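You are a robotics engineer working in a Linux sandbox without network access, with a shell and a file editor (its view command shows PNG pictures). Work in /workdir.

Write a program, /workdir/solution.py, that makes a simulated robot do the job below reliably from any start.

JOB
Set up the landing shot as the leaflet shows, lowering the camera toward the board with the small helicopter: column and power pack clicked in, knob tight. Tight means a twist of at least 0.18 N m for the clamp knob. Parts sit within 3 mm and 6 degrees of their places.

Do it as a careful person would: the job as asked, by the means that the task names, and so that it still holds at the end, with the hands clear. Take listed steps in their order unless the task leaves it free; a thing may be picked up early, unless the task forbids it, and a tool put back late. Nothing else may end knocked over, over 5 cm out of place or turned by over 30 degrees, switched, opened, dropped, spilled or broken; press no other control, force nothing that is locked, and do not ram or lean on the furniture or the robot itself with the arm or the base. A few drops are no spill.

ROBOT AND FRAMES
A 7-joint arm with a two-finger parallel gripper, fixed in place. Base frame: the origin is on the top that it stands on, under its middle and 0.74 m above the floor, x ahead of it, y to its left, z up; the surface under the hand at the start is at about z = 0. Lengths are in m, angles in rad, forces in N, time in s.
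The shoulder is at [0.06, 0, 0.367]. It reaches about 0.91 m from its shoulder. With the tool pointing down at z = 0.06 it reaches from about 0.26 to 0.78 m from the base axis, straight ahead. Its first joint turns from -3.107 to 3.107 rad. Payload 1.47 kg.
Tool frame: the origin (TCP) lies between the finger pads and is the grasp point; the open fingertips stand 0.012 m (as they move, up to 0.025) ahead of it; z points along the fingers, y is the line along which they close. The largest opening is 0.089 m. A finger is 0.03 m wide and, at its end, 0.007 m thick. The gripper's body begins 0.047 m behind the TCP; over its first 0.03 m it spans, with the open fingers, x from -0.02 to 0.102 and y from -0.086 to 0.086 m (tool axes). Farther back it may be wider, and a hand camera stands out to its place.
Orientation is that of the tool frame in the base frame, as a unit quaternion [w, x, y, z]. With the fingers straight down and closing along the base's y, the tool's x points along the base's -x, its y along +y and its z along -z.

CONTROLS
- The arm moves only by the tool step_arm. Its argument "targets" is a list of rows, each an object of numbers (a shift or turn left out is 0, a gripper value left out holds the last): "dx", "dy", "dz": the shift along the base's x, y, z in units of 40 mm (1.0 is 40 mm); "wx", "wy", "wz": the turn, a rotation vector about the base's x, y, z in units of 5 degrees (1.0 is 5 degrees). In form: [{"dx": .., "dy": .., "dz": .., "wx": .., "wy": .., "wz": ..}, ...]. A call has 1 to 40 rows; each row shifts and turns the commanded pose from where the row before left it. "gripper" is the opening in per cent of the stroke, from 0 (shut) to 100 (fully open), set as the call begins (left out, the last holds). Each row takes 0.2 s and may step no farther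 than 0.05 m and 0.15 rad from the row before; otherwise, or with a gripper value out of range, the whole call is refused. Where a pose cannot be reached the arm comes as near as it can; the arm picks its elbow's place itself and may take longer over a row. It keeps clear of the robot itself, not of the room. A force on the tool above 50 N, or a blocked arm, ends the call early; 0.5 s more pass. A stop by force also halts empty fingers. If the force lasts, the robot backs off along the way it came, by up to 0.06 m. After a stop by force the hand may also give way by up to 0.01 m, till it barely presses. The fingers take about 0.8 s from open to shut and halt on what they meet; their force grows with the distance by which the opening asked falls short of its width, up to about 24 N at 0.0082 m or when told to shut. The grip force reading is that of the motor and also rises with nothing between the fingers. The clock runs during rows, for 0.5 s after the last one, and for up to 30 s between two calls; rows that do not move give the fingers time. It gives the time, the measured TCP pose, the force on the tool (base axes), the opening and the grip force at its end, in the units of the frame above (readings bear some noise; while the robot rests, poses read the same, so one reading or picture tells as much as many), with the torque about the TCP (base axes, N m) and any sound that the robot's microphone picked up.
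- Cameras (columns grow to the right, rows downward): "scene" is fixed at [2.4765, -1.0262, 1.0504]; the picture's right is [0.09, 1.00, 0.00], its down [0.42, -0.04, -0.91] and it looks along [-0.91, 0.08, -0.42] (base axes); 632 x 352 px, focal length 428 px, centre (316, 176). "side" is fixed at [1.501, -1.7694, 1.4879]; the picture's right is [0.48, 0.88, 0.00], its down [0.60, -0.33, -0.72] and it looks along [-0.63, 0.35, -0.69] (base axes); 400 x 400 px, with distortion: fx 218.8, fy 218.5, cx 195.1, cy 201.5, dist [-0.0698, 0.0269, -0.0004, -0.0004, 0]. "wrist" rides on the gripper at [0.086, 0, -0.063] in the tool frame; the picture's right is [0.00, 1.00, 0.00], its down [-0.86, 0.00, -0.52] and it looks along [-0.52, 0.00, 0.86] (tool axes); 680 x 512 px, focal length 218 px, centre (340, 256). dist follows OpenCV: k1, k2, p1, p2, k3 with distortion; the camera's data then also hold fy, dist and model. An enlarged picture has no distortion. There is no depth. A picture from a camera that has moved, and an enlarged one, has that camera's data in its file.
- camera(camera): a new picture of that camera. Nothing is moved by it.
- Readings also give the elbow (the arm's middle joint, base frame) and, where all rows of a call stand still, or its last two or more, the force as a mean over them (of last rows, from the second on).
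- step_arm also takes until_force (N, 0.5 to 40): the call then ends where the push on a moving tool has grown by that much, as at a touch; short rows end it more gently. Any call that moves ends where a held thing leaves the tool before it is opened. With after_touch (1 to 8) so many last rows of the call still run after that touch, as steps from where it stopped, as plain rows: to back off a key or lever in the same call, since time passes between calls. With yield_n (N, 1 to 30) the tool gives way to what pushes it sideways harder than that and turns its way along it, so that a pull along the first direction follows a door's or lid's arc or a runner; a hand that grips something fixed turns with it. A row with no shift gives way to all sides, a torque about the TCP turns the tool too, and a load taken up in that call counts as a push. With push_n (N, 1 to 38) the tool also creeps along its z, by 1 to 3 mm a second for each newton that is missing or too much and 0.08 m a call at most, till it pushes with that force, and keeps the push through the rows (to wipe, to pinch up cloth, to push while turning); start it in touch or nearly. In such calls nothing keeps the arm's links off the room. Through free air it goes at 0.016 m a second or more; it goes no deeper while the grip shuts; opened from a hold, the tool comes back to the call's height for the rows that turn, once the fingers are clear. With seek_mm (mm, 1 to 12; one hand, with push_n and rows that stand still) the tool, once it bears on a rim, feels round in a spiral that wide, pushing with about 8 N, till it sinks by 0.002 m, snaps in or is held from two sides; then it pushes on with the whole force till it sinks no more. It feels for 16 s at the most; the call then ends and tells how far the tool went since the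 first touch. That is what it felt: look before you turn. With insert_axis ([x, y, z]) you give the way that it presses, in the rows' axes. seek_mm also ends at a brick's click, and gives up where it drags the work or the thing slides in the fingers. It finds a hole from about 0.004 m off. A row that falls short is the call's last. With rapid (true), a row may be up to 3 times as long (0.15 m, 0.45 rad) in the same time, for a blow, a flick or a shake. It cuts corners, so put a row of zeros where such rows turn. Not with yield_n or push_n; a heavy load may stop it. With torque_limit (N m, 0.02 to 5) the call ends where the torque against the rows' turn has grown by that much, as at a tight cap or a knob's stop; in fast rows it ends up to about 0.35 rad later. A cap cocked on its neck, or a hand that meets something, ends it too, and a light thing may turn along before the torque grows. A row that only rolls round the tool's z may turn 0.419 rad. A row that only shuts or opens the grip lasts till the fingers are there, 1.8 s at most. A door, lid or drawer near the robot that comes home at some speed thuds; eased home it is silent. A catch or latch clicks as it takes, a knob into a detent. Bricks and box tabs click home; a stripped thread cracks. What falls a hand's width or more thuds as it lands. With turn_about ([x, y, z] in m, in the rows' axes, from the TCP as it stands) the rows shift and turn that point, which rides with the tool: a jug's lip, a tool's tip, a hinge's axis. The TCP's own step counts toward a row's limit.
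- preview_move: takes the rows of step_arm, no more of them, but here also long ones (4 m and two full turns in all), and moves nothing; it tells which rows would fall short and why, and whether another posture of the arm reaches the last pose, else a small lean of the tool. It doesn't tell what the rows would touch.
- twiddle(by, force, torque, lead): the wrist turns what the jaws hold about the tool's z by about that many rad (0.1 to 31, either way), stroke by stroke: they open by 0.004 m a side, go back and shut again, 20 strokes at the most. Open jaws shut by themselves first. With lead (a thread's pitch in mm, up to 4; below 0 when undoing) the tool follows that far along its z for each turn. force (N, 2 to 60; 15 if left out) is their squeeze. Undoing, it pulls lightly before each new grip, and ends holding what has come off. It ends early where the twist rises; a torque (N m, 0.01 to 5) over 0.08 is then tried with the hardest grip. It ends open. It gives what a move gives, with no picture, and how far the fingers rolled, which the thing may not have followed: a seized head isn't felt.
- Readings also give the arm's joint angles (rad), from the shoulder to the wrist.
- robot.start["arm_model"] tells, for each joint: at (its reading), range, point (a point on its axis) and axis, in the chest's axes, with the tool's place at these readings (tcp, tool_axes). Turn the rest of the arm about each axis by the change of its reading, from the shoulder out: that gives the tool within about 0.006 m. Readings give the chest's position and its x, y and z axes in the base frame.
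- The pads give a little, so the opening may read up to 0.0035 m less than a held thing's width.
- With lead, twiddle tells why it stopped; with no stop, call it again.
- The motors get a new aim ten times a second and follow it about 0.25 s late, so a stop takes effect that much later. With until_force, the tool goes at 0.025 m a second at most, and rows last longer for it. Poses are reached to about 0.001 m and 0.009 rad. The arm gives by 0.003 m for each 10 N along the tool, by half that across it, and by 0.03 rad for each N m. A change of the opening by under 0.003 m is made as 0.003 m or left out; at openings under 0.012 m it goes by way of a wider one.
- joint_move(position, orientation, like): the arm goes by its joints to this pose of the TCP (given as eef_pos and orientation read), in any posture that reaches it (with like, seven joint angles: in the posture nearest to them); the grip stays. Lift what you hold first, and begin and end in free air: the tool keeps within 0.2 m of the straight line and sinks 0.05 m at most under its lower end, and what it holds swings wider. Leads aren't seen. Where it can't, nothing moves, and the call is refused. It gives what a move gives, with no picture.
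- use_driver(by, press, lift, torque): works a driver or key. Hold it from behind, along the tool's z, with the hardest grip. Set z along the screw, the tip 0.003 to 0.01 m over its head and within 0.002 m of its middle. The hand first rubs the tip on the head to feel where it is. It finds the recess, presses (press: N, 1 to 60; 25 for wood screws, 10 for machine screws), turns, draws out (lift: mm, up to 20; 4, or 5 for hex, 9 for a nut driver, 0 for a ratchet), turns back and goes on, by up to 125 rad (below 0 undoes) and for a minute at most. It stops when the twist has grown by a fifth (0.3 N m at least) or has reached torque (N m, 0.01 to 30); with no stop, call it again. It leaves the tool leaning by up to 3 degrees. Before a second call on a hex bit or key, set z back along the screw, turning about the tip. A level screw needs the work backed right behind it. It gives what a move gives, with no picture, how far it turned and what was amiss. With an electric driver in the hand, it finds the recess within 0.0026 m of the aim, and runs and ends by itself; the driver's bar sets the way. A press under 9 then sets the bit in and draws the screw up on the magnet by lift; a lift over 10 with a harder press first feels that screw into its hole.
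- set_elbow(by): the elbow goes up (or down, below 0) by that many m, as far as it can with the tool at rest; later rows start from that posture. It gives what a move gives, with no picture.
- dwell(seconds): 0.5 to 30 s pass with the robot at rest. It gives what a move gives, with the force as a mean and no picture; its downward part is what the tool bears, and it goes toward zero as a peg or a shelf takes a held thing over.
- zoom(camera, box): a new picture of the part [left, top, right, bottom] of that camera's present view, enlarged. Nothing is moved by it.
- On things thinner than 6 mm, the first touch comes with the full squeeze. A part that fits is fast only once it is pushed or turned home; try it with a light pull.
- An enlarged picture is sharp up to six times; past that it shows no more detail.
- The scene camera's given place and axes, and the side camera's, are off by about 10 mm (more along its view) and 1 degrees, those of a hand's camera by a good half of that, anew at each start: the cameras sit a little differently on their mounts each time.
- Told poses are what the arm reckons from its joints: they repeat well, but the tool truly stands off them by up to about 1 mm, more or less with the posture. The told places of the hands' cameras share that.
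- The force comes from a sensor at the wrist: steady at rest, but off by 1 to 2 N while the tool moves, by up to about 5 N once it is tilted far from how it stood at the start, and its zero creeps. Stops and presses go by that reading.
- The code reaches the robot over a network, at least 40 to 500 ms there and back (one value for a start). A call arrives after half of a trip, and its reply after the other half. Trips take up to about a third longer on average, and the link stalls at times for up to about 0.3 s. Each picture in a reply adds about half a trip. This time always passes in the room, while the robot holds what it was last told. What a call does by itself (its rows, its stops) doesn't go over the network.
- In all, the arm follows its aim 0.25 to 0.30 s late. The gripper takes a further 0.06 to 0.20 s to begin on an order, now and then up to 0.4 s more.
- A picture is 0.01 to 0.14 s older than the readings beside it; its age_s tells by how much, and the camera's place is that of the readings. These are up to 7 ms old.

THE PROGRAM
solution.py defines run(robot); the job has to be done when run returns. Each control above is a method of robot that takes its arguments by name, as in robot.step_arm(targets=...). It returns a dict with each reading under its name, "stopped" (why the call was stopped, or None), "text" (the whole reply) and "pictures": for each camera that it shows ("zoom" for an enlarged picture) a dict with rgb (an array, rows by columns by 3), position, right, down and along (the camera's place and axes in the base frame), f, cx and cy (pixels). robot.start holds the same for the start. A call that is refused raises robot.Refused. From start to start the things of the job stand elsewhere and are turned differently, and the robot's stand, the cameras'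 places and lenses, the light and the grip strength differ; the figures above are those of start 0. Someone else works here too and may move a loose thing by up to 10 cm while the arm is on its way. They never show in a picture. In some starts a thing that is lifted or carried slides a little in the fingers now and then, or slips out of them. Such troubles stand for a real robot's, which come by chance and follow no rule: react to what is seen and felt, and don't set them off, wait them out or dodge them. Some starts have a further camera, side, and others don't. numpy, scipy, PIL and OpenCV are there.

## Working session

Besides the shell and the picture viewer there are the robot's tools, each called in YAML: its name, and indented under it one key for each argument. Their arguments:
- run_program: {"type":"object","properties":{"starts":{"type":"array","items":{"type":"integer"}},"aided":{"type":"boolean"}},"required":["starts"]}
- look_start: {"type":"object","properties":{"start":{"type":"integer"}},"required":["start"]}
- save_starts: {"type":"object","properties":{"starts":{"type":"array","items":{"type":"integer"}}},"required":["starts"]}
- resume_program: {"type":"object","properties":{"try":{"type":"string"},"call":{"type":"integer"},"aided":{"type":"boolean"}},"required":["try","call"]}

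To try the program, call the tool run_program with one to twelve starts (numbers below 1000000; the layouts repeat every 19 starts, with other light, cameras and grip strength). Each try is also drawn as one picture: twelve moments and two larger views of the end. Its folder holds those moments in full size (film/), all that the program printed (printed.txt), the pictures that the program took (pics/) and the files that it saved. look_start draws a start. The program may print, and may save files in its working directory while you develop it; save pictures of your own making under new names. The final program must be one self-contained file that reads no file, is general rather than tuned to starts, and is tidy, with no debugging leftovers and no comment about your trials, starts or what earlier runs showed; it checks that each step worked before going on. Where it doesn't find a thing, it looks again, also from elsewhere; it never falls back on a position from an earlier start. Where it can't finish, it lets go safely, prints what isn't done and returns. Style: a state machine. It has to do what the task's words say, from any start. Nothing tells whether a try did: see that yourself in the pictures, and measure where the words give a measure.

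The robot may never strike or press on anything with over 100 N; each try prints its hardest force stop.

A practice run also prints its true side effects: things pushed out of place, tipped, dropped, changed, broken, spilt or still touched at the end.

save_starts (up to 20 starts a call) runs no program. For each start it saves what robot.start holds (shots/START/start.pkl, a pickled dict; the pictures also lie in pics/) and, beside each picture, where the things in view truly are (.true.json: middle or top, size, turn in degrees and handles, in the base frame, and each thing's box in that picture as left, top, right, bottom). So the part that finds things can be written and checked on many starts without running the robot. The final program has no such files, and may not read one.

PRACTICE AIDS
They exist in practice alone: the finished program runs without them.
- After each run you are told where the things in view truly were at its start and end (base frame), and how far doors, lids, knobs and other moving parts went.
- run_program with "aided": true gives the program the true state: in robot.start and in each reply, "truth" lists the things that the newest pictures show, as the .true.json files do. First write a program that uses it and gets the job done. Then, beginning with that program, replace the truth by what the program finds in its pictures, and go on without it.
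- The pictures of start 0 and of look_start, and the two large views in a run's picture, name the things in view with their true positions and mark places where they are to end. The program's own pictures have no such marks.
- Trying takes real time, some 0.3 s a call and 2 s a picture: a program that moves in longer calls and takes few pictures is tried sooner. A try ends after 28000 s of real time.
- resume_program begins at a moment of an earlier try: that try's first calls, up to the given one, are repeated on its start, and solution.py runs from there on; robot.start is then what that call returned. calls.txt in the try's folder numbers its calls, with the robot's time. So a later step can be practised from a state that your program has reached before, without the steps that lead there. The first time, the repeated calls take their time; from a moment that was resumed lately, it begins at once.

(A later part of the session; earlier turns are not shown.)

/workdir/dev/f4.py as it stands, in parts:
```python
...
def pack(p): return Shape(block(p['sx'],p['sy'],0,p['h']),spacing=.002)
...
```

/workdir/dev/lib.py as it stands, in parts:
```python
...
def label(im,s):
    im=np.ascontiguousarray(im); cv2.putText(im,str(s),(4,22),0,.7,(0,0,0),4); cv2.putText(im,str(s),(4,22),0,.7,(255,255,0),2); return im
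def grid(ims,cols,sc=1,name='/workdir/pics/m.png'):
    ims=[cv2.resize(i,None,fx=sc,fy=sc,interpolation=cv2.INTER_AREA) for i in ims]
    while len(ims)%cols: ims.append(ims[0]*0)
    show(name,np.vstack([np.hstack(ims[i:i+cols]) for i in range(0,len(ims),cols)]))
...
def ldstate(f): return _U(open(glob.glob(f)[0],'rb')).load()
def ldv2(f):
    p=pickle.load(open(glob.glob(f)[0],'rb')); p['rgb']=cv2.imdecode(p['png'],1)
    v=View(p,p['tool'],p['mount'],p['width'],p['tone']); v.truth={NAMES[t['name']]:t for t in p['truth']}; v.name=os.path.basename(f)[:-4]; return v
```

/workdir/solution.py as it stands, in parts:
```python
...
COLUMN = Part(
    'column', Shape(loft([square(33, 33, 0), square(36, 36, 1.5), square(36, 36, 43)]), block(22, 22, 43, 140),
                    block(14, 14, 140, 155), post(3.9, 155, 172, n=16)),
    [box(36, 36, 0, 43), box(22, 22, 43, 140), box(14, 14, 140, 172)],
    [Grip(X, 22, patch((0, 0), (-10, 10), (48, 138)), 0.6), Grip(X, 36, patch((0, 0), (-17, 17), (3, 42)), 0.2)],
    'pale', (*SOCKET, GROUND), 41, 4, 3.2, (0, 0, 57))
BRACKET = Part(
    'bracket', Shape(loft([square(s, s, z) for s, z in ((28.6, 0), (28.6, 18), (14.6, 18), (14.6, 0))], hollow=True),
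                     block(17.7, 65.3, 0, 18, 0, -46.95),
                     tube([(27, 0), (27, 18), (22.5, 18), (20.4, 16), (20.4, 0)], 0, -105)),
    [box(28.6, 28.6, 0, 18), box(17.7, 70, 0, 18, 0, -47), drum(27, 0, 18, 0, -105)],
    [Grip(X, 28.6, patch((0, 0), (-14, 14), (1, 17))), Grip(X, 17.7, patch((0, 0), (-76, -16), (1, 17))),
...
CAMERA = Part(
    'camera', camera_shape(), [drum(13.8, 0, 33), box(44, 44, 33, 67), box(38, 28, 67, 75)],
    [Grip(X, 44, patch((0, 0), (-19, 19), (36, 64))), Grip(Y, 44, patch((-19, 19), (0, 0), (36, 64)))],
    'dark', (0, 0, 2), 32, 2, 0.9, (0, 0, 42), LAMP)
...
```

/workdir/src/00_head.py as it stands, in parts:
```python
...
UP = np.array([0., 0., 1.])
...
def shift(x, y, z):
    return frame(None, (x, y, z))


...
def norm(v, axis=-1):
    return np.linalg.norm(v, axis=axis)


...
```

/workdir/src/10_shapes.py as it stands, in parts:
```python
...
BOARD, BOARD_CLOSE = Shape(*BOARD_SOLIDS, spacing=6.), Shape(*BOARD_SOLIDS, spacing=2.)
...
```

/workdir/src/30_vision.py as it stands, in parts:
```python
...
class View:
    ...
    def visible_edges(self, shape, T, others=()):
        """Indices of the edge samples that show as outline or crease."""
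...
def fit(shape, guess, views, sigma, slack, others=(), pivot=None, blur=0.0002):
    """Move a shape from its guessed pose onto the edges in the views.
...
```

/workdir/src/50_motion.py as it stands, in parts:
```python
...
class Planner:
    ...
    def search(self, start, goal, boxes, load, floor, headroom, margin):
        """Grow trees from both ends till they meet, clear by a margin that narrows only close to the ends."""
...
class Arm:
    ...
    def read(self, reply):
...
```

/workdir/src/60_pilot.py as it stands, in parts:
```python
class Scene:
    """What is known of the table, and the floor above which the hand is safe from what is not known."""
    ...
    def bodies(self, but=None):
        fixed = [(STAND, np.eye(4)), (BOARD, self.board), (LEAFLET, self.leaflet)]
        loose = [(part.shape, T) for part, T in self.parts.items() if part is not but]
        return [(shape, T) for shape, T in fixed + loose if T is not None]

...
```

```bash
cd /workdir; ls runs | tail -20
```

```text
030_start16
030_start17
030_start18
031_start15
031_start17
031_start18
032_start101
032_start102
032_start103
032_start104
032_start105
032_start106
032_start107
032_start108
032_start109
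032_start110
033_start1
033_start7
034_start14
034_start8
```

```bash
cd /workdir; sed -n 150,320p src/50_motion.py
```

```text
                cost[live] = np.maximum(cost[live], self.kin.strain(new) + np.maximum(0, 1 - gap / 0.04))
                q[live] = new
                live = live[good & (gap > 0.005)]
        if near is not None:
            cost += 0.04 * np.abs(q - near).sum(1)
        cost = np.where(np.isin(np.arange(n * m), live), cost, np.inf).reshape(n, m)
        best = cost.argmin(1)
        return q.reshape(n, m, 7)[np.arange(n), best], cost.min(1)

    def route(self, start, goal, boxes, load, floor, low):
        """Joint waypoints from start to goal that keep the load above a floor (and if it can be, low),
        and everything well clear."""
        for headroom, margin in [(0.045, 0.03), (0.1, 0.03)] * low + [(1, 0.035), (1, 0.022), (1, 0.012)]:
            way = self.search(start, goal, boxes, load, floor, headroom, margin)
            if way is not None:
                return way
        raise Trouble('no clear way for the arm')

    def search(self, start, goal, boxes, load, floor, headroom, margin):
        """Grow trees from both ends till they meet, clear by a margin that narrows only close to the ends."""
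        ends = np.array([start, goal])
        room = np.minimum(self.gaps(ends, boxes, load) - 0.003, margin)
        heights = lowest(self.kin.forward(ends)[0], load)
        floor, ceiling = min(floor, *heights) - 0.01, max(heights) + headroom
        weights = np.array([1, 1, 0.7, 0.7, 0.4, 0.4, 0.2])

        def clear_share(a, b):
            q = np.linspace(a, b, int(norm((b - a) * weights) / 0.025) + 2)
            away = norm((q[:, None] - ends) * weights)
            height = lowest(self.kin.forward(q)[0], load)
            clear = self.gaps(q, boxes, load) > np.minimum((room + 0.06 * away).min(1), margin)
            clear &= (floor < height) & (height < ceiling)
            return 1 if clear.all() else (clear.argmin() - 1) / len(q)

        if clear_share(start, goal) == 1:
            return [goal]
        trees = [[(start, None)], [(goal, None)]]
        first = [(q, height + rise) for rise in (0.035, 0.08, 0.16, 0.26) for q, height in zip(ends, heights)]
        for attempt in range(400):
            if first:
                q, height = first.pop(0)
            else:
                q = start + self.random.uniform(-0.1, 1.1) * (goal - start)
                q += self.random.normal(size=7) * min(0.1 + 0.01 * attempt, 0.8)
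                height = self.random.uniform(floor + 0.01, min(ceiling, max(heights) + 0.25))
            T = self.kin.forward(q)[0][0]
            aim, links = self.kin.inverse(shift(0, 0, height - lowest(T, load)) @ T, q)[0][0], []
            for tree in trees:
                nearest = sorted(tree, key=lambda node: norm((node[0] - aim) * weights))[:2]
                share, parent = max(((clear_share(node[0], aim), node) for node in nearest), key=lambda way: way[0])
                if share == 1:
                    tree.append((aim, parent))
                    links.append(parent)
                elif share > 0.1 and attempt > 30:
                    tree.append((parent[0] + 0.7 * share * (aim - parent[0]), parent))
            if len(links) == 2:
                way = self.ancestry(links[0])[::-1] + [aim] + self.ancestry(links[1])
                short = [0]
                while short[-1] < len(way) - 1:
                    here = short[-1]
                    ahead = range(len(way) - 1, here + 1, -1)
                    short.append(next((k for k in ahead if clear_share(way[here], way[k]) == 1), here + 1))
                return [way[k] for k in short[1:]]
        return None

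    @staticmethod
    def ancestry(node):
        return [node[0]] + (Planner.ancestry(node[1]) if node[1] is not None else [])


# --------------------------------------------------------------- the robot
ROW_KEYS, ROW_UNITS = ('dx', 'dy', 'dz', 'wx', 'wy', 'wz'), np.repeat([0.04, np.radians(5)], 3)


class Arm:
    """The robot's controls in terms of poses, and its latest readings."""

    def __init__(self, robot):
        self.robot, self.mount, self.tone, self.clicks = robot, CAMERA_IN_TOOL, None, 0
        self.focal = None
        self.read(robot.start)

    def read(self, reply):
        w, x, y, z = reply['orientation']
        self.pose = frame(Rot.from_quat([x, y, z, w]).as_matrix(), reply['eef_pos'])
        self.q, self.width = np.array(reply['joint angles']), reply['width']
        self.force = np.array(reply.get('mean force', reply['contact_force']))
        self.stopped = reply['stopped']
        self.clicks += 'snap' in str(reply.get('heard'))
        self.aim = self.pose

    def call(self, control, **arguments):
        try:
            return getattr(self.robot, control)(**arguments)
        except self.robot.Refused as refusal:
            raise Refusal(str(refusal))

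    @staticmethod
    def rows(move, spin, step):
        count = int(max(1, np.ceil(norm(move) / step), np.ceil(norm(spin) / 0.1)))
        return [dict(zip(ROW_KEYS, (np.r_[move, spin] / ROW_UNITS / count).tolist()))] * count

    def step(self, rows, **options):
        """Run rows, and keep track of the commanded pose, about which the tool's own scatters."""
        for first in range(0, len(rows), 40):
            aim, some = self.aim, rows[first:first + 40]
            self.read(self.call('step_arm', targets=some, **options))
            if self.stopped:
                return False
            total = np.array([sum(row.get(key, 0) for row in some) for key in ROW_KEYS]) * ROW_UNITS
            aim = frame(turn(*total[3:]) @ aim[:3, :3], aim[:3, 3] + total[:3])
            miss = np.r_[self.pose[:3, 3] - aim[:3, 3], rotation_between(aim, self.pose)]
            if norm(miss[:3]) < 0.005 and 'push_n' not in options:
                miss *= 0.25 * total.any()
                self.aim = frame(turn(*miss[3:]) @ aim[:3, :3], aim[:3, 3] + miss[:3])
        return True

    def move_by(self, move, spin=(0, 0, 0), step=0.02, **options):
        """A straight move; tells whether it ran to its end."""
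        return self.step(self.rows(move, spin, step), **options)

    def move_to(self, T, step=0.02, **options):
        return self.move_by(T[:3, 3] - self.aim[:3, 3], rotation_between(self.aim, T), step, **options)

    def go_to(self, T, step=0.02, **options):
        """A straight move through what should be free air."""
        if not self.move_to(T, step, **options):
            raise Trouble(f'the arm was stopped: {self.stopped}')

    def can_move_to(self, T):
        rows = self.rows(T[:3, 3] - self.pose[:3, 3], rotation_between(self.pose, T), 0.02)
        return 'fall short' not in self.call('preview_move', targets=rows[:40])['text']

    def swing_to(self, T, q):
        x, y, z, w = Rot.from_matrix(T[:3, :3]).as_quat().tolist()
        self.read(self.call('joint_move', position=T[:3, 3].tolist(), orientation=[w, x, y, z], like=q.tolist()))
        if self.stopped:
            raise Trouble(f'the arm was stopped: {self.stopped}')
        self.aim = T

    def set_opening(self, width):
        if width == 0 or abs(width - self.width) > 0.002:
            self.step([{}], gripper=float(np.clip(100 * width / STROKE, 0, 100)))

    def rest(self):
        """Stand still for a moment; gives the mean force."""
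        self.step([{}] * 3)
        return self.force

    def look(self, points=None, border=0.008):
        """A picture of the hand camera; with points, enlarged to them and a border round them."""
        if points is not None:
            local = apply(inv(self.pose @ self.mount), points)
            depth = np.maximum(local[:, 2:], 0.02)
            uv = self.focal * local[:, :2] / depth + (340, 256)
            low, high = (uv - self.focal * border / depth).min(0), (uv + self.focal * border / depth).max(0)
            half = max(57, *((high - low) / 2 * (1, 4 / 3))) * np.array([1, 0.753])
            if half[0] < 310:
                middle = np.clip((low + high) / 2, half, (680, 512) - half)
                reply = self.call('zoom', camera='wrist', box=np.r_[middle - half, middle + half].astype(int).tolist())
                return View(reply['pictures']['zoom'], self.pose, self.mount, self.width, self.tone)
        view = View(self.call('camera', camera='wrist')['pictures']['wrist'], self.pose, self.mount, self.width)
        self.focal, self.tone = view.f, view.tone
        return view
```

```bash
cd /workdir; d=runs/032_start105; awk '/== carry_power/{f=1} f{print} /== recover/{if(f) exit}' $d/trace.txt | cut -c1-230 | head -60; ls $d | grep "power" | head -50 | tr '\n' ' '
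```

```text
== carry_power-pack t 747.1 call 330 cpu 145
  held v109_carry_power-pack sup 0.91 0.96 2 change [-0.1  0.2 -0.2] [ 0.9 -0.4  0.1] err [0.5 0.5 0.6] 
   #332 swing [448.2 -51.8 219.2] [0.13, 0.06, -0.63, 2.43, 0.94, 1.09, -0.41] off 0.11
   #333 swing [584.  -56.7 205.3] [-0.24, 0.57, -0.33, 2.04, 1.5, 1.46, -1.34] off 0.02
   #334 swing [519.8 147.5 324.3] [-0.29, 0.41, 0.06, 2.11, 1.38, 1.7, -2.53] off 0.01
   #335 swing [520.3 147.3 288.7] [-0.28, 0.5, 0.05, 2.1, 1.37, 1.68, -2.6] off 0.01
== align_power-pack t 755.9 call 335 cpu 146
  held v110_align_power-pack sup 0.83 0.97 13 change [ 0.1  2.1 -0.4] [ 4.2 -0.1  0. ] err [ 0.4 -1.5 -1.3] 179.7
  seat v110_align_power-pack sup 0.43 change [-0.4  1.3 -0. ] 0.2
   #337 step_arm 3 [ -0.4   1.2 -20.2]  -> [519.1 148.3 268.2] F [0.9 2.2 0.7] T [-160.   20.  180.] w 29.9 
  held v111_align_power-pack sup 0.96 0.98 2 change [-0.  -0.3  0.3] [-0.1  0.  -0. ] err [ 0.3 -0.9 -0.9] 179.6
  seat v111_align_power-pack sup 0.66 change [-0.4 -2.5 -0.2] 0.1
   #339 step_arm 1 [-0.  -3.6 -0.6]  -> [519.5 143.8 268.3] F [0.6 2.  0.4] T [-110.   20.  130.] w 29.9 
  held v112_align_power-pack sup 0.97 0.98 2 change [-0.  0. -0.] [ 0. -0.  0.] err [-0.3 -1.4 -0.8] 179.6
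  seat v112_align_power-pack sup 0.43 change [ 1.4  1.5 -0.1] 0.1
   #341 step_arm 1 [ 1.8  4.2 -0.1]  -> [521.1 148.9 267.8] F [1.  2.  0.6] T [-130.   20.  190.] w 29.9 
  held v113_align_power-pack sup 0.97 0.98 2 change [ 0.  0. -0.] [-0.  0. -0.] err [ 0.2 -1.3 -1.4] 179.7
  seat v113_align_power-pack sup 0.4 change [2.1 0.9 0. ] 0.2
   #343 step_arm 1 [ 0.8 -0.7  0.1]  -> [522.3 147.8 267.7] F [0.7 2.2 0.7] T [-140.   20.  140.] w 29.9 
== seat_power-pack t 760.6 call 343 cpu 147
   #344 step_arm 9 [  0.   0. -18.] {'until_force': 5} -> [522.2 148.  257.8] F [0.2 1.7 1.8] T [-150.   30.  170.] w 29.9 stopped in row 8: touch
  left 3.0
== release_power-pack t 762.7 call 344 cpu 147
   #345 step_arm 1 [0 0 0] {'gripper': 60.135} -> [522.2 148.  257.7] F [0.8 2.  1.1] T [-130.   30.  150.] w 54.1 
   #346 step_arm 7 [ -0.4 -54.9   3. ]  -> [521.3  92.9 260.1] F [0.8 1.9 0.7] T [-100.   20.  170.] w 54.1 
== press_power-pack t 766.0 call 346 cpu 147
   #347 swing [521.3  92.5 340.6] [-0.35, 0.37, 0.0, 2.06, 1.27, 1.75, -2.46] off 0.01
   #348 swing [521.9 165.7 409. ] [0.26, 0.04, 0.09, 1.76, -0.0, 1.35, -2.0] off 0.09
   #349 swing [522.  165.2 328.5] [0.26, 0.07, 0.09, 1.95, -0.01, 1.12, -2.0] off 0.09
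   #350 step_arm 1 [0 0 0] {'gripper': 0.0} -> [522.1 165.6 328.7] F [ 0.5  0.5 -0.1] T [-90.  80.  40.] w 0.0 
   #351 step_arm 3 [  0.   0. -43.]  -> [522.2 165.8 286. ] F [ 0.2  0.8 -0.3] T [-100.   50.   40.] w 0.0 
   #352 step_arm 7 [  0.    0.  -13.6] {'until_force': 4} -> [522.6 165.8 278.3] F [0.2 0.4 0.7] T [-80.  70.  40.] w 0.0 stopped in row 7: touch
  left 1.0
   #353 step_arm 8 [0 0 0] {'push_n': 8} -> [523.6 166.  278.1] F [-1.1 -0.2  7.3] T [-160.   70.   20.] w 0.0 
   #354 step_arm 8 [0 0 0] {'push_n': 11} -> [523.8 166.2 278. ] F [-1.6 -0.5 10.4] T [-210.   60.   10.] w 0.0 
   #355 step_arm 8 [0 0 0] {'push_n': 14} -> [524.  166.5 277.9] F [-1.9 -0.7 13.5] T [-270.   30.   10.] w 0.0 
   #356 step_arm 8 [0 0 0] {'push_n': 17} -> [524.7 166.6 277.7] F [-2.3 -0.8 16.4] T [-280.   70.   10.] w 0.0 
   #357 step_arm 8 [0 0 0] {'push_n': 20} -> [525.3 166.7 277.8] F [-2.6 -0.9 19.6] T [-320.    0.    0.] w 0.0 
   #358 step_arm 8 [0 0 0] {'push_n': 23} -> [526.3 166.8 277.6] F [-3.  -0.6 22.4] T [-320.   20.   30.] w 0.0 
   #359 step_arm 8 [0 0 0] {'push_n': 26} -> [526.8 166.9 277.5] F [-3.2 -0.6 25.3] T [-350.   10.   30.] w 0.0 
   #360 step_arm 8 [0 0 0] {'push_n': 29} -> [528.1 167.6 277.7] F [-3.2 -0.5 28.3] T [-410.  -20.    0.] w 0.0 
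   #361 step_arm 8 [0 0 0] {'push_n': 32} -> [530.1 169.8 276.9] F [-1.7  1.3 30.9] T [-430. -140.   20.] w 0.0 
   #362 step_arm 8 [0 0 0] {'push_n': 36} -> [532.2 172.5 275.1] F [ 1.9  5.3 33.8] T [-360. -210.  120.] w 0.0 
   #363 step_arm 7 [-10.2  -6.7  53.7]  -> [511.2 158.2 301.1] F [ 0.2  0.6 -0.2] T [-90.  60.  40.] w 0.0 
  TROUBLE the power pack did not snap in
== recover_power-pack t 799.3 call 363 cpu 147
s318_approach_power-pack.pk s323_pick_power-pack.pk s330_carry_power-pack.pk s335_align_power-pack.pk s343_seat_power-pack.pk s344_release_power-pack.pk s346_press_power-pack.pk s363_recover_power-pack.pk s364_choose_power-pack.pk s364_survey_power-pack.pk s371_approach_power-pack.pk s375_pick_power-pack.pk s382_recover_power-pack.pk s384_choose_power-pack.pk s384_survey_power-pack.pk s392_survey_power-pack.pk s408_approach_power-pack.pk s408_choose_power-pack.pk s412_pick_power-pack.pk s419_carry_power-pack.pk s423_set_down_power-pack.pk s429_choose_power-pack.pk s436_approach_power-pack.pk s441_pick_power-pack.pk s448_carry_power-pack.pk s451_align_power-pack.pk s455_seat_power-pack.pk s457_release_power-pack.pk s459_press_power-pack.pk s466_check_power-pack.pk s470_choose_power-pack.pk v106_approach_power-pack.pkl v107_approach_power-pack.jpg v107_approach_power-pack.pkl v108_pick_power-pack.jpg v108_pick_power-pack.pkl v109_carry_power-pack.jpg v109_carry_power-pack.pkl v110_align_power-pack.jpg v110_align_power-pack.pkl v111_align_power-pack.jpg v111_align_power-pack.pkl v112_align_power-pack.jpg v112_align_power-pack.pkl v113_align_power-pack.jpg v113_align_power-pack.pkl v114_choose_power-pack.pkl v115_choose_power-pack.pkl v116_choose_power-pack.jpg v116_choose_power-pack.pkl 
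```

```bash
cd /workdir; cat > /tmp/a.py <<'E'
exec(open('/workdir/dev/lib.py').read())
d='runs/032_start105/'
ims=[label(cv2.imread(d+'v%d_align_power-pack.jpg'%k)[...,::-1],k) for k in (110,111,112,113)]
grid(ims,2,1)
E
python /tmp/a.py; grep -h "seat v.*align" runs/03[012]*/trace.txt | awk '{split($2,a,"_"); print a[3], $4}' | sort | awk '{v[$1]=v[$1]" "$2} END{for(k in v) print k":"v[k]}'
```

```text
helicopter: 0.73 0.76 0.76 0.77 0.78 0.78 0.79 0.79 0.79 0.8 0.8 0.81 0.81 0.81 0.81 0.81 0.81 0.82 0.82 0.82 0.82 0.82 0.82 0.82 0.83 0.83 0.83 0.83 0.83 0.84 0.84 0.84 0.84 0.84 0.84 0.84 0.84 0.86
column: 0.69 0.71 0.72 0.73 0.75 0.76 0.76 0.76 0.76 0.76 0.77 0.77 0.77 0.77 0.77 0.77 0.78 0.78 0.78 0.78 0.79 0.79 0.79 0.79 0.79 0.8 0.8 0.8 0.81 0.82 0.82 0.82 0.84 0.87 0.87 0.87
camera: 0.0 0.0 0.66 0.69 0.69 0.71 0.73 0.73 0.73 0.73 0.74 0.75 0.76 0.76 0.76 0.76 0.77 0.77 0.78 0.78 0.79 0.8 0.8 0.8 0.81 0.81 0.81 0.83 0.84 0.86 0.91 0.94 0.95
black-boulder: 0.58 0.6 0.61 0.62 0.62 0.63 0.64 0.65 0.65 0.65 0.65 0.66 0.66 0.66 0.67 0.67 0.67 0.67 0.68 0.68 0.68 0.68 0.69 0.7 0.7 0.7 0.7 0.71 0.71 0.71 0.72 0.72 0.74 0.74 0.75 0.75 0.77 0.77 0.78 0.78 0.78 0.78 0.78 0.79
white-boulder: 0.57 0.6 0.6 0.6 0.6 0.6 0.62 0.63 0.63 0.64 0.68 0.68 0.69 0.7 0.71 0.71 0.71 0.71 0.72 0.72 0.72 0.72 0.72 0.73 0.73 0.73 0.73 0.73 0.74 0.74 0.74 0.74 0.74 0.75 0.75 0.75 0.75 0.75 0.76 0.76 0.77 0.78 0.8
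knob: 0.7 0.72 0.72 0.72 0.73 0.73 0.74 0.74 0.75 0.75 0.75 0.75 0.76 0.76 0.76 0.76 0.76 0.76 0.77 0.77 0.77 0.77 0.78 0.78 0.78 0.78 0.79 0.79 0.79 0.8 0.8 0.81 0.81 0.81
lamp: 0.56 0.6 0.61 0.64 0.65 0.65 0.65 0.67 0.67 0.69 0.69 0.69 0.7 0.71 0.72 0.73 0.73 0.73 0.73 0.73 0.73 0.74 0.74 0.74 0.74 0.74 0.75 0.75 0.75 0.76 0.76 0.77 0.78 0.82
bracket: 0.0 0.0 0.0 0.0 0.0 0.0 0.0 0.0 0.0 0.0 0.0 0.36 0.52 0.68 0.7 0.7 0.73 0.76 0.76 0.76 0.78 0.78 0.8 0.8 0.81 0.82 0.84 0.84 0.86 0.9 0.92 0.92 0.94 0.95 0.97
power-pack: 0.29 0.4 0.43 0.43 0.44 0.47 0.56 0.57 0.57 0.58 0.59 0.61 0.61 0.62 0.63 0.64 0.65 0.65 0.65 0.65 0.65 0.65 0.66 0.66 0.66 0.66 0.66 0.66 0.67 0.67 0.68 0.69 0.69 0.72 0.73 0.74
```

View /workdir/pics/m.png

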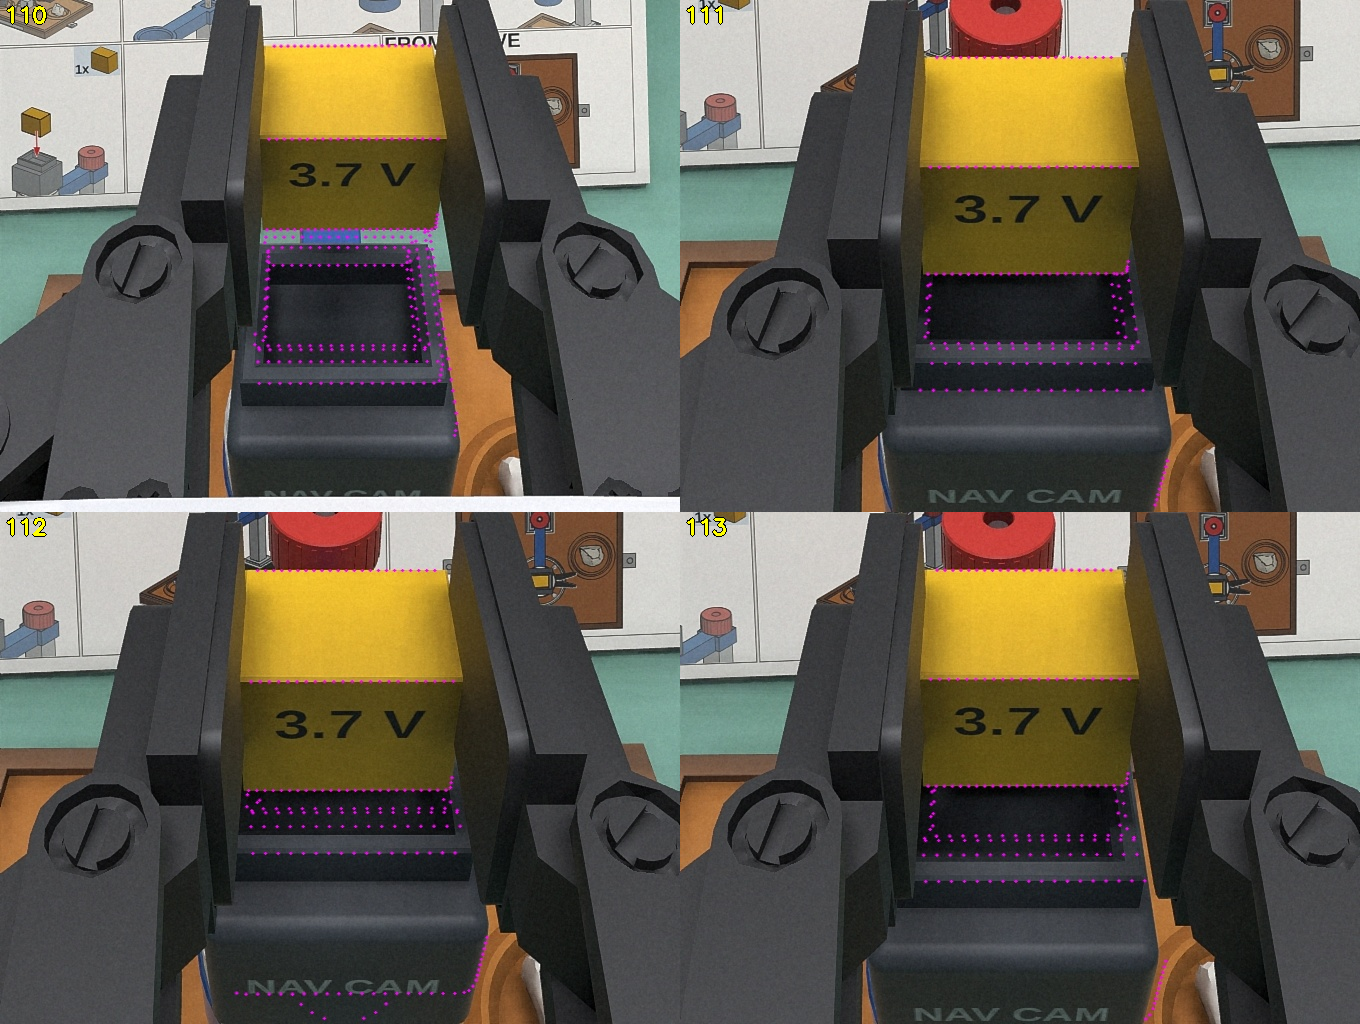

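```bash
cd /workdir; cat > dev/t12.py <<'E'
exec(open('/workdir/dev/lib.py').read())
import re
from multiprocessing import Pool
np.set_printoptions(precision=1,suppress=True)
def one(args):
    d,sf,vs=args; out=[]
    s=ldstate(sf); scene=Scene(); vars(scene).update(s['scene']); part=s['job']['part']; in_hand=s['pilot']['in_hand']
    for vf in vs:
        view=ldv2(vf)
        bearer,home=part.bearer,scene.home(part)
        shape, T = (BOARD_CLOSE, scene.board) if bearer is None else (bearer.shape, scene.parts[bearer])
        others = [body for body in scene.bodies(bearer) if body[0] is not BOARD] + [(part.shape,view.tool@in_hand)]
        tilt, yaw = {BRACKET: (0.01, 0.02), CAMERA: (0.01, 0.03), COLUMN: (0.002, 0.01)}.get(bearer, (0.002, 0.003))
        sigma = np.array([0.002, 0.002, 0.0005, tilt, tilt, yaw])
        res=[]; t=time.process_time()
        for off in [(0,0),(2,0),(0,2),(-2,0),(0,-2)]:
            g=T@shift(off[0]/1000,off[1]/1000,0)
            seen,sup=fit(shape,g,[view],sigma,0.004 if off==(0,0) else 0.002,others,shift(*home[:3,3]+part.depth*UP))
            res.append((sup,1000*((seen@part.seat)[:2,3]-home[:2,3]),len(view.visible_edges(shape,seen,others))))
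        b=max(res,key=lambda r:r[0])
        out.append('%s %s first %.2f %s n%d best %.2f %s n%d  t%.1f %s'%(d[5:],view.name,res[0][0],res[0][1],res[0][2],b[0],b[1],b[2],time.process_time()-t,'<<<' if norm(b[1]-res[0][1])>0.7 else ''))
    return out
jobs=[]
for d in sorted(glob.glob('runs/02[6-9]*')+glob.glob('runs/03[012]*')):
    if not os.path.exists(d+'/trace.txt'): continue
    cur=None
    for l in open(d+'/trace.txt'):
        m=re.match(r'== (\S+) t \S+ call (\d+)',l)
        if m:
            cur=None
            if m[1].startswith('align_'+sys.argv[1]): cur=(d,'%s/s%03d_%s.pk'%(d,int(m[2]),m[1]),[]); jobs.append(cur)
        elif cur and l.startswith('  seat '): cur[2].append(d+'/'+l.split()[1]+'.pkl')
with Pool(os.cpu_count()) as p:
    for o in p.imap(one,jobs):
        print('\n'.join(o))
E
nproc; python dev/t12.py power > /tmp/o.txt; wc -l /tmp/o.txt; grep -B1 -A1 '<<<' /tmp/o.txt | cut -c1-150; head -5 /tmp/o.txt
```

```text
2
58 /tmp/o.txt
030_start11 v099_align_power-pack first 0.72 [1.6 0.6] n122 best 0.72 [1.6 0.6] n122  t0.1 
030_start14 v146_align_power-pack first 0.46 [0.6 1.1] n226 best 0.65 [ 0.5 -2.3] n249  t0.1 <<<
030_start14 v147_align_power-pack first 0.49 [-1.2  1.1] n119 best 0.62 [ 0.8 -2.7] n111  t0.1 <<<
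030_start16 v125_align_power-pack first 0.59 [-1.9  1. ] n245 best 0.60 [-2.  1.] n243  t0.1 
--
031_start17 v098_align_power-pack first 0.59 [-0.3 -2. ] n283 best 0.60 [-0.3 -2. ] n283  t0.1 
031_start17 v099_align_power-pack first 0.32 [1.5 1.3] n114 best 0.65 [-0.3 -2.8] n120  t0.1 <<<
031_start18 v110_align_power-pack first 0.66 [-0.8 -1.2] n250 best 0.66 [-0.8 -1.2] n250  t0.1 
--
032_start105 v111_align_power-pack first 0.69 [-0.4 -2.5] n101 best 0.69 [-0.4 -2.5] n101  t0.1 
032_start105 v112_align_power-pack first 0.45 [1.3 1.5] n106 best 0.74 [-0.6 -2.9] n94  t0.1 <<<
032_start105 v113_align_power-pack first 0.45 [2.1 0.9] n96 best 0.69 [-0.7 -3. ] n105  t0.1 <<<
032_start105 v143_align_power-pack first 0.73 [-0.8 -0.5] n256 best 0.73 [-0.8 -0.5] n256  t0.1 
026_start2 v104_align_power-pack first 0.67 [-0.4  0.6] n269 best 0.67 [-0.4  0.6] n271  t0.1 
026_start2 v105_align_power-pack first 0.67 [-0.8  0.2] n127 best 0.67 [-0.8  0.3] n127  t0.1 
026_start3 v113_align_power-pack first 0.66 [ 0.1 -1.1] n253 best 0.67 [ 0.1 -1.1] n253  t0.1 
026_start3 v114_align_power-pack first 0.67 [-0.  -1.2] n121 best 0.67 [-0.  -1.2] n122  t0.1 
026_start5 v104_align_power-pack first 0.67 [-1.8 -1.1] n242 best 0.67 [-1.8 -1.1] n242  t0.1 
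```

```bash
cd /workdir; python dev/t12.py "" > /tmp/o.txt; wc -l /tmp/o.txt; grep -v power /tmp/o.txt | grep '<<<' | cut -c1-150; echo; awk '{for(i=1;i<=NF;i++) if($i=="best" && $(i+1)<0.56 && $(i+1)>0) print}' /tmp/o.txt | cut -c1-150; awk '{print $NF}' /tmp/o.txt | sort | uniq -c
```

```text
550 /tmp/o.txt
026_start6 v093_align_camera first 0.86 [-0.1  0.9] n14 best 0.96 [-0.8  0.1] n16  t0.1 <<<
026_start6 v094_align_camera first 0.92 [-0.2  0.2] n16 best 0.98 [0.1 0.9] n14  t0.1 <<<
029_start9 v064_align_bracket first 0.00 [0. 0.] n0 best 0.80 [-2.8 -0.8] n47  t0.0 <<<
031_start15 v066_align_bracket first 0.97 [-0.1  0.1] n23 best 0.98 [3. 0.] n18  t0.1 <<<
031_start18 v067_align_bracket first 0.00 [0. 0.] n0 best 0.85 [-2.1 -0.4] n36  t0.0 <<<
032_start103 v092_align_camera first 0.53 [-0.9  0.5] n36 best 0.96 [0.4 1.1] n39  t0.1 <<<
032_start103 v093_align_camera first 0.91 [0.3 1. ] n36 best 0.91 [ 0.4 -0.4] n34  t0.1 <<<

030_start14 v112_align_bracket first 0.52 [ 0.4 -0.6] n114 best 0.53 [ 0.4 -0.5] n114  t0.1 
030_start14 v113_align_bracket first 0.37 [ 0.4 -0.6] n75 best 0.37 [ 0.4 -0.8] n75  t0.1 
     12 <<<
     23 t0.0
    243 t0.1
     67 t0.2
      5 t0.3
      6 t0.4
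      8 t0.5
     16 t0.6
     14 t0.7
     12 t0.8
     19 t0.9
     36 t1.0
     21 t1.1
     15 t1.2
      5 t1.3
      6 t1.4
      7 t1.5
      6 t1.6
      6 t1.7
      5 t1.8
     14 t1.9
      2 t2.2
      2 t2.4
```

```bash
cd /workdir; for f in runs/02[6-9]*/trace.txt runs/03[012]*/trace.txt; do awk -v f=$f '/^== /{s=$2} /^  left /{print s, $2}' $f; done | grep -v set_down | sort -k1,1 -k2,2n | awk '{v[$1]=v[$1]" "$2} END{for(k in v) print k":"v[k]}'; grep -h -A1 seek_mm runs/02[6-9]*/trace.txt runs/03[012]*/trace.txt | cut -c1-330 | head -20
```

```text
seat_white-boulder: -0.3 0.0 0.1 0.2 0.2 0.2 0.3 0.3 0.3 0.4 0.5 0.6 0.6 0.8 0.8 0.8 0.8 0.9 0.9 0.9 1.0 1.0 1.0 1.0 1.2 1.2 1.4 1.4 1.5 1.5 1.5 1.9 2.3 4.8
press_column: -0.9 -0.2 -0.1 0.1 0.3 0.3 0.3 0.4 0.4 0.4 0.4 0.4 0.5 0.5 0.5 0.5 0.6 0.6 0.7 0.7 0.8 0.8 0.8 0.8 0.9 0.9 1.0 1.0 1.2
seat_black-boulder: -0.2 -0.1 -0.1 -0.1 -0.0 -0.0 0.1 0.1 0.1 0.1 0.1 0.2 0.2 0.3 0.3 0.3 0.3 0.3 0.3 0.4 0.4 0.4 0.4 0.4 0.4 0.5 0.6 0.6 0.6 0.6 0.7 0.8 0.8 0.9 0.9 0.9
seat_knob: -1.5 -1.0 -1.0 -1.0 -0.9 -0.9 -0.9 -0.8 -0.8 -0.7 -0.6 -0.5 -0.5 -0.4 -0.4 -0.3 -0.2 -0.2 3.3 3.6 3.8 3.9 4.0 4.1 4.1 4.3 4.3 4.4
seat_camera: -0.5 -0.5 -0.2 0.1 0.1 0.2 0.4 0.4 0.5 0.6 0.6 0.6 0.6 0.7 0.7 0.7 0.8 0.9 0.9 0.9 1.1 1.1 1.2 1.2 1.3 1.5 30.2
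seat_bracket: -0.5 -0.5 -0.4 -0.3 -0.3 -0.2 -0.2 -0.1 -0.1 -0.0 0.1 0.1 0.1 0.3 0.3 0.4 0.4 0.5 0.5 0.6 11.0 11.1 11.1 11.7 12.0 12.1 12.4 13.1
seat_power-pack: 0.9 1.2 1.3 1.5 1.7 1.8 1.8 1.8 1.9 1.9 2.2 2.2 2.2 2.3 2.3 2.3 2.4 2.4 2.6 2.6 2.6 2.7 2.7 2.8 3.0 3.0 3.5 3.9
seat_lamp: -0.9 -0.3 -0.3 -0.3 -0.2 -0.2 -0.2 -0.2 -0.2 -0.2 -0.1 -0.1 -0.0 -0.0 0.0 0.1 0.1 0.2 0.3 0.3 0.3 0.4 0.5 0.5 0.6 0.7 0.8 16.8
seat_helicopter: 0.1 0.1 0.2 0.4 0.4 0.4 0.4 0.4 0.4 0.5 0.5 0.5 0.5 0.5 0.6 0.6 0.7 0.7 0.7 0.7 0.7 0.7 0.8 0.8 0.8 0.8 0.8 0.9 0.9 0.9 1.0
seat_column: 0.9 1.0 1.0 1.1 1.1 1.1 1.2 1.2 1.2 1.3 1.3 1.4 1.5 1.5 1.6 1.8 2.1 7.5 9.5 12.3 34.8 35.6 35.7 35.7 35.9 35.9 36.2 36.3 36.4 36.5
press_power-pack: 1.0 1.4 1.4 1.8 1.9 2.0 2.1 2.1 2.1 2.2 2.2 2.3 2.4 2.4 2.5 2.5 2.5 2.6 2.6 2.8 2.8 2.8 2.9 3.0 3.0 3.1 3.1 3.1
   #140 step_arm 3 [0 0 0] {'push_n': 8, 'seek_mm': 3, 'insert_axis': [0, 0, -1]} -> [ 513.2 -131.4   99.8] F [-1.4  1.   4.5] T [  10. -230. -200.] w 22.1 the tool went since the first touch: [-0.0007, -0.0003, -0.003]
== release_column t 247.8 call 140 cpu 27
--
   #202 step_arm 3 [0 0 0] {'push_n': 8, 'seek_mm': 3, 'insert_axis': [0, 0, -1]} -> [ 523.8 -141.6  188.5] F [-0.8  0.   6.8] T [  0. -80. 100.] w 28.6 the tool went since the first touch: [-0.0004, 0.0006, -0.0001]
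== release_bracket t 392.6 call 202 cpu 44
--
   #210 step_arm 3 [0 0 0] {'push_n': 8, 'seek_mm': 3, 'insert_axis': [0, 0, -1]} -> [470.2 268.8 189. ] F [-2.2 -1.   3.9] T [ 10.   0. -10.] w 28.4 the tool went since the first touch: [-0.0001, -0.0007, -0.012] | stopped in row 3: it sank and bears again, or is held from two sides; the commanded pose is now the measured one
== release_bracket t 398.4 call 210 cpu 38
--
   #238 step_arm 3 [0 0 0] {'push_n': 8, 'seek_mm': 3, 'insert_axis': [0, 0, -1]} -> [470.1 270.5 214.6] F [-0.9 -0.5  7.5] T [-10.  60.  20.] w 31.7 the tool went since the first touch: [-0.0004, 0.0003, -0.0049] | stopped in row 3: it sank and bears again, or is held from two sides; the commanded pose is now the measured one
== tighten_knob t 456.8 call 238 cpu 48
--
   #238 step_arm 3 [0 0 0] {'push_n': 8, 'seek_mm': 3, 'insert_axis': [0, 0, -1]} -> [470.  370.8 214.5] F [-0.3  0.7  7.4] T [-90. 230.  40.] w 30.8 the tool went since the first touch: [-0.0002, 0.0002, -0.0015]
== tighten_knob t 402.8 call 238 cpu 59
--
   #136 step_arm 3 [0 0 0] {'push_n': 8, 'seek_mm': 3, 'insert_axis': [0, 0, -1]} -> [500.7 321.1 101.3] F [-0.8 -1.5  0. ] T [ 40. -80.  60.] w 22.0 the tool went since the first touch: [-0.0008, -0.0007, -0.0353] | stopped in row 3: it sank and bears again, or is held from two sides; the commanded pose is now the measured one
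== release_column t 226.0 call 136 cpu 28
--
   #176 step_arm 3 [0 0 0] {'push_n': 8, 'seek_mm': 3, 'insert_axis': [0, 0, -1]} -> [520.5 329.  194.9] F [-0.4 -0.6  6.2] T [ 30. -10. -10.] w 28.4 the tool went since the first touch: [0.0001, 0.0021, -0.0011]
== release_bracket t 314.0 call 176 cpu 33
```

```bash
cd /workdir; for f in runs/02[6-9]*/trace.txt runs/03[012]*/trace.txt; do awk -v f=$f '/^== /{s=$2} s=="seat_power-pack" && /seek_mm/{print f; p=9} p>0{print; p--}' $f; done | cut -c1-300; grep -h "placed power" runs/02[6-9]*/trace.txt runs/03[012]*/trace.txt | awk 'NR%4==0' | cut -c1-150 | head -14
```

```text
runs/031_start15/trace.txt
   #345 step_arm 3 [0 0 0] {'push_n': 8, 'seek_mm': 3, 'insert_axis': [0, 0, -1]} -> [421.2 267.4 265.4] F [-0.8 -0.9  7.8] T [-40. 120.  90.] w 29.9 the tool went since the first touch: [0.0013, 0.0004, -0.0028]
== release_power-pack t 704.3 call 345 cpu 109
   #346 step_arm 1 [0 0 0] {'gripper': 60.135} -> [420.6 267.  265.5] F [-0.2  0.1  0.8] T [-10. -30.  20.] w 52.8 
   #347 step_arm 7 [ 0.1  1.6 55. ]  -> [422.  266.7 317.1] F [-0.2  0.1  0.4] T [-30. -40.  20.] w 52.8 
== press_power-pack t 708.1 call 347 cpu 109
   #348 swing [419.5 264.5 328.8] [0.62, -0.08, 0.02, 2.12, -0.0, 1.1, -0.93] off 0.02
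   #349 step_arm 1 [0 0 0] {'gripper': 0.0} -> [419.5 264.6 328.6] F [-0.   0.2  0.5] T [-50. -20.  20.] w 0.0 
   #350 step_arm 3 [  0.   0. -43.]  -> [419.4 264.8 285.5] F [-0.3  0.1  0.2] T [-20. -50.  20.] w 0.0 
   #351 step_arm 7 [  0.    0.  -13.5] {'until_force': 4} -> [419.6 264.6 278.7] F [-0.2 -0.1  1. ] T [-40.  40.  30.] w 0.0 stopped in row 7: touch
runs/032_start105/trace.txt
   #457 step_arm 3 [0 0 0] {'push_n': 8, 'seek_mm': 3, 'insert_axis': [0, 0, -1]} -> [519.2 163.2 265.5] F [-0.1  0.5  6.8] T [  0.  50. -10.] w 20.1 the tool went since the first touch: [-0.0007, -0.0011, -0.0026]
== release_power-pack t 963.9 call 457 cpu 181
   #458 step_arm 1 [0 0 0] {'gripper': 49.099} -> [519.2 163.4 265.7] F [ 0.3  0.8 -0.4] T [-90. -10.  40.] w 43.9 
   #459 step_arm 7 [ 1.  -0.2 55. ]  -> [518.7 160.6 316. ] F [ 0.4  0.4 -0.7] T [-40.  50.  40.] w 43.9 
== press_power-pack t 967.6 call 459 cpu 181
   #460 swing [518.6 164.  328.4] [0.27, 0.06, 0.08, 1.97, -0.01, 1.11, 0.35] off 0.08
   #461 step_arm 1 [0 0 0] {'gripper': 0.0} -> [518.5 163.9 328.2] F [ 0.4  0.6 -0.5] T [-70.  60.  40.] w 0.0 
   #462 step_arm 3 [  0.   0. -43.]  -> [519.6 164.2 285.7] F [ 0.2  0.7 -0.5] T [-80.  20.  40.] w 0.0 
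   #463 step_arm 7 [  0.    0.  -13.5] {'until_force': 4} -> [519.3 164.1 279.5] F [ 0.   0.6 -0.1] T [-50.  50.  40.] w 0.0 stopped in row 6: touch
  placed power pack 0.73 off [ 0.1 -0.2  0.9] [ 0.  -0.2  0.2] err [-0.6 -0.4  1. ] 180.0 tilt 0
  placed power pack 0.85 off [0.2 0.1 1. ] [ 0.1 -0.1  0.2] err [-0.6  0.1  1.3] -179.9 tilt 0
  placed power pack 0.88 off [0.8 0.1 0.6] [-0.2 -0.6  0.2] err [0.3 0.4 2.1] 180.0 tilt 0
  placed power pack 0.81 off [0.6 0.1 1.1] [-0.6 -0.2 -0.2] err [ 0.4 -1.6  0.9] 179.4 tilt 0
  placed power pack 0.81 off [-0.2 -0.6  0.9] [-0.6  0.1  0.6] err [-0.3 -0.5  1.5] 179.9 tilt 0
  placed power pack 0.84 off [ 0.9 -0.1  0.7] [-0.2 -0.3  0.2] err [-0.2 -0.4  1.1] 179.6 tilt 0
  placed power pack 0.76 off [-0.2  0.3  0.5] [0.  0.4 0. ] err [-0.8  1.   0.8] -179.5 tilt 0
  placed power pack 0.89 off [-0.4  0.2  0.6] [-0.1  0.1 -1. ] err [-0.6  1.6  1. ] 0.4 tilt 0
  placed power pack 0.76 off [-0.3 -0.4  0.9] [-0.5 -0.1  0.1] err [-0.4 -0.5  1.4] 179.5 tilt 0
  placed power pack 0.84 off [ 0.6 -0.2  0.8] [-0.3 -0.1  0.2] err [ 0.3 -2.   1.5] 179.6 tilt 0
  placed power pack 0.79 off [ 0.3 -0.5  0.1] [ 0.1 -0.1  0.3] err [-0.9 -0.5  1.1] 179.9 tilt 0
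  placed power pack 0.9 off [-0.3  0.3  1. ] [-0.2 -0.2  0.2] err [-1.2  0.9  1.3] -0.1 tilt 0
  placed power pack 0.8 off [-0.8 -0.4  1.8] [ 0.5 -0.5  0.2] err [-1.6  0.9  1.8] -179.8 tilt 0
```

```bash
cd /workdir; cat > /tmp/b.py <<'E'
import glob,re,numpy as np
for f in sorted(glob.glob('runs/02[6-9]*/trace.txt')+glob.glob('runs/03[012]*/trace.txt')):
    st=None; P=[]
    for l in list(open(f))+['== end']:
        if l.startswith('== '):
            if st and st.startswith('press_power') and P:
                print(f[5:-10],' '.join('%d:%.1f'%(n,np.hypot(*(p-P[0][1])[:2])) for n,p in P[1:]),'dz %.1f'%(P[-1][1][2]-P[0][1][2]))
            st=l.split()[1]; P=[]
        m=re.search(r"\{'(push_n|until_force)': (\d+)\} -> \[(.*?)\]",l)
        if m: P.append((int(m[2]),np.array(m[3].split(),float)))
E
python /tmp/b.py
```

```text
026_start2 8:0.3 11:2.5 14:2.5 17:2.7 20:3.2 23:3.6 26:2.3 dz -7.3
026_start3 8:0.1 11:0.1 14:0.2 dz -7.8
026_start5 8:0.7 11:1.6 14:1.0 dz -6.1
026_start6 8:0.3 11:1.9 14:2.5 17:2.8 20:0.9 dz -7.4
026_start7 8:0.1 11:0.5 14:0.8 17:0.8 dz -7.8
026_start8 8:0.2 11:1.4 14:1.7 17:2.2 20:1.2 dz -7.7
028_start4 8:0.8 11:1.1 14:0.7 dz -7.5
029_start10 8:0.1 11:2.0 14:2.5 17:2.5 20:0.6 dz -7.6
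029_start12 8:0.6 11:1.9 14:2.2 17:1.3 dz -7.0
029_start13 8:0.5 11:0.7 14:0.8 dz -7.9
029_start9 8:0.5 11:0.8 14:1.0 dz -7.7
030_start0 8:0.6 11:2.3 14:2.8 17:3.0 20:2.9 23:1.8 dz -7.9
030_start1 8:0.2 11:1.7 14:2.1 17:2.5 20:1.1 dz -7.5
030_start11 8:0.6 11:0.8 14:0.7 dz -7.6
030_start14 8:0.3 11:1.2 14:1.7 17:1.7 20:1.8 23:2.1 26:2.8 29:2.8 32:1.9 dz -8.0
030_start16 8:0.4 11:0.9 14:1.2 dz -7.7
031_start15 8:0.8 11:0.7 14:1.2 17:1.4 20:1.6 23:2.0 26:2.8 dz -5.9
031_start17 8:0.2 11:2.3 14:2.8 17:1.5 dz -7.7
031_start18 8:0.8 11:0.6 14:0.1 dz -7.5
032_start101 8:0.9 11:2.3 14:2.6 17:2.6 20:1.4 dz -7.8
032_start102 8:0.1 11:0.4 14:0.6 17:0.9 dz -7.6
032_start103 8:0.5 11:0.9 14:1.2 dz -7.2
032_start104 8:0.0 11:0.4 14:0.4 dz -7.4
032_start105 8:1.0 11:1.3 14:1.6 17:2.2 20:2.8 23:3.8 26:4.3 29:5.8 32:8.5 36:11.7 dz -3.2
032_start105 8:2.0 11:2.5 dz -7.1
032_start106 8:0.8 11:1.0 14:1.4 dz -7.3
032_start107 8:0.4 11:1.3 14:1.8 dz -7.7
032_start108 8:0.4 11:0.7 14:1.0 dz -7.6
```

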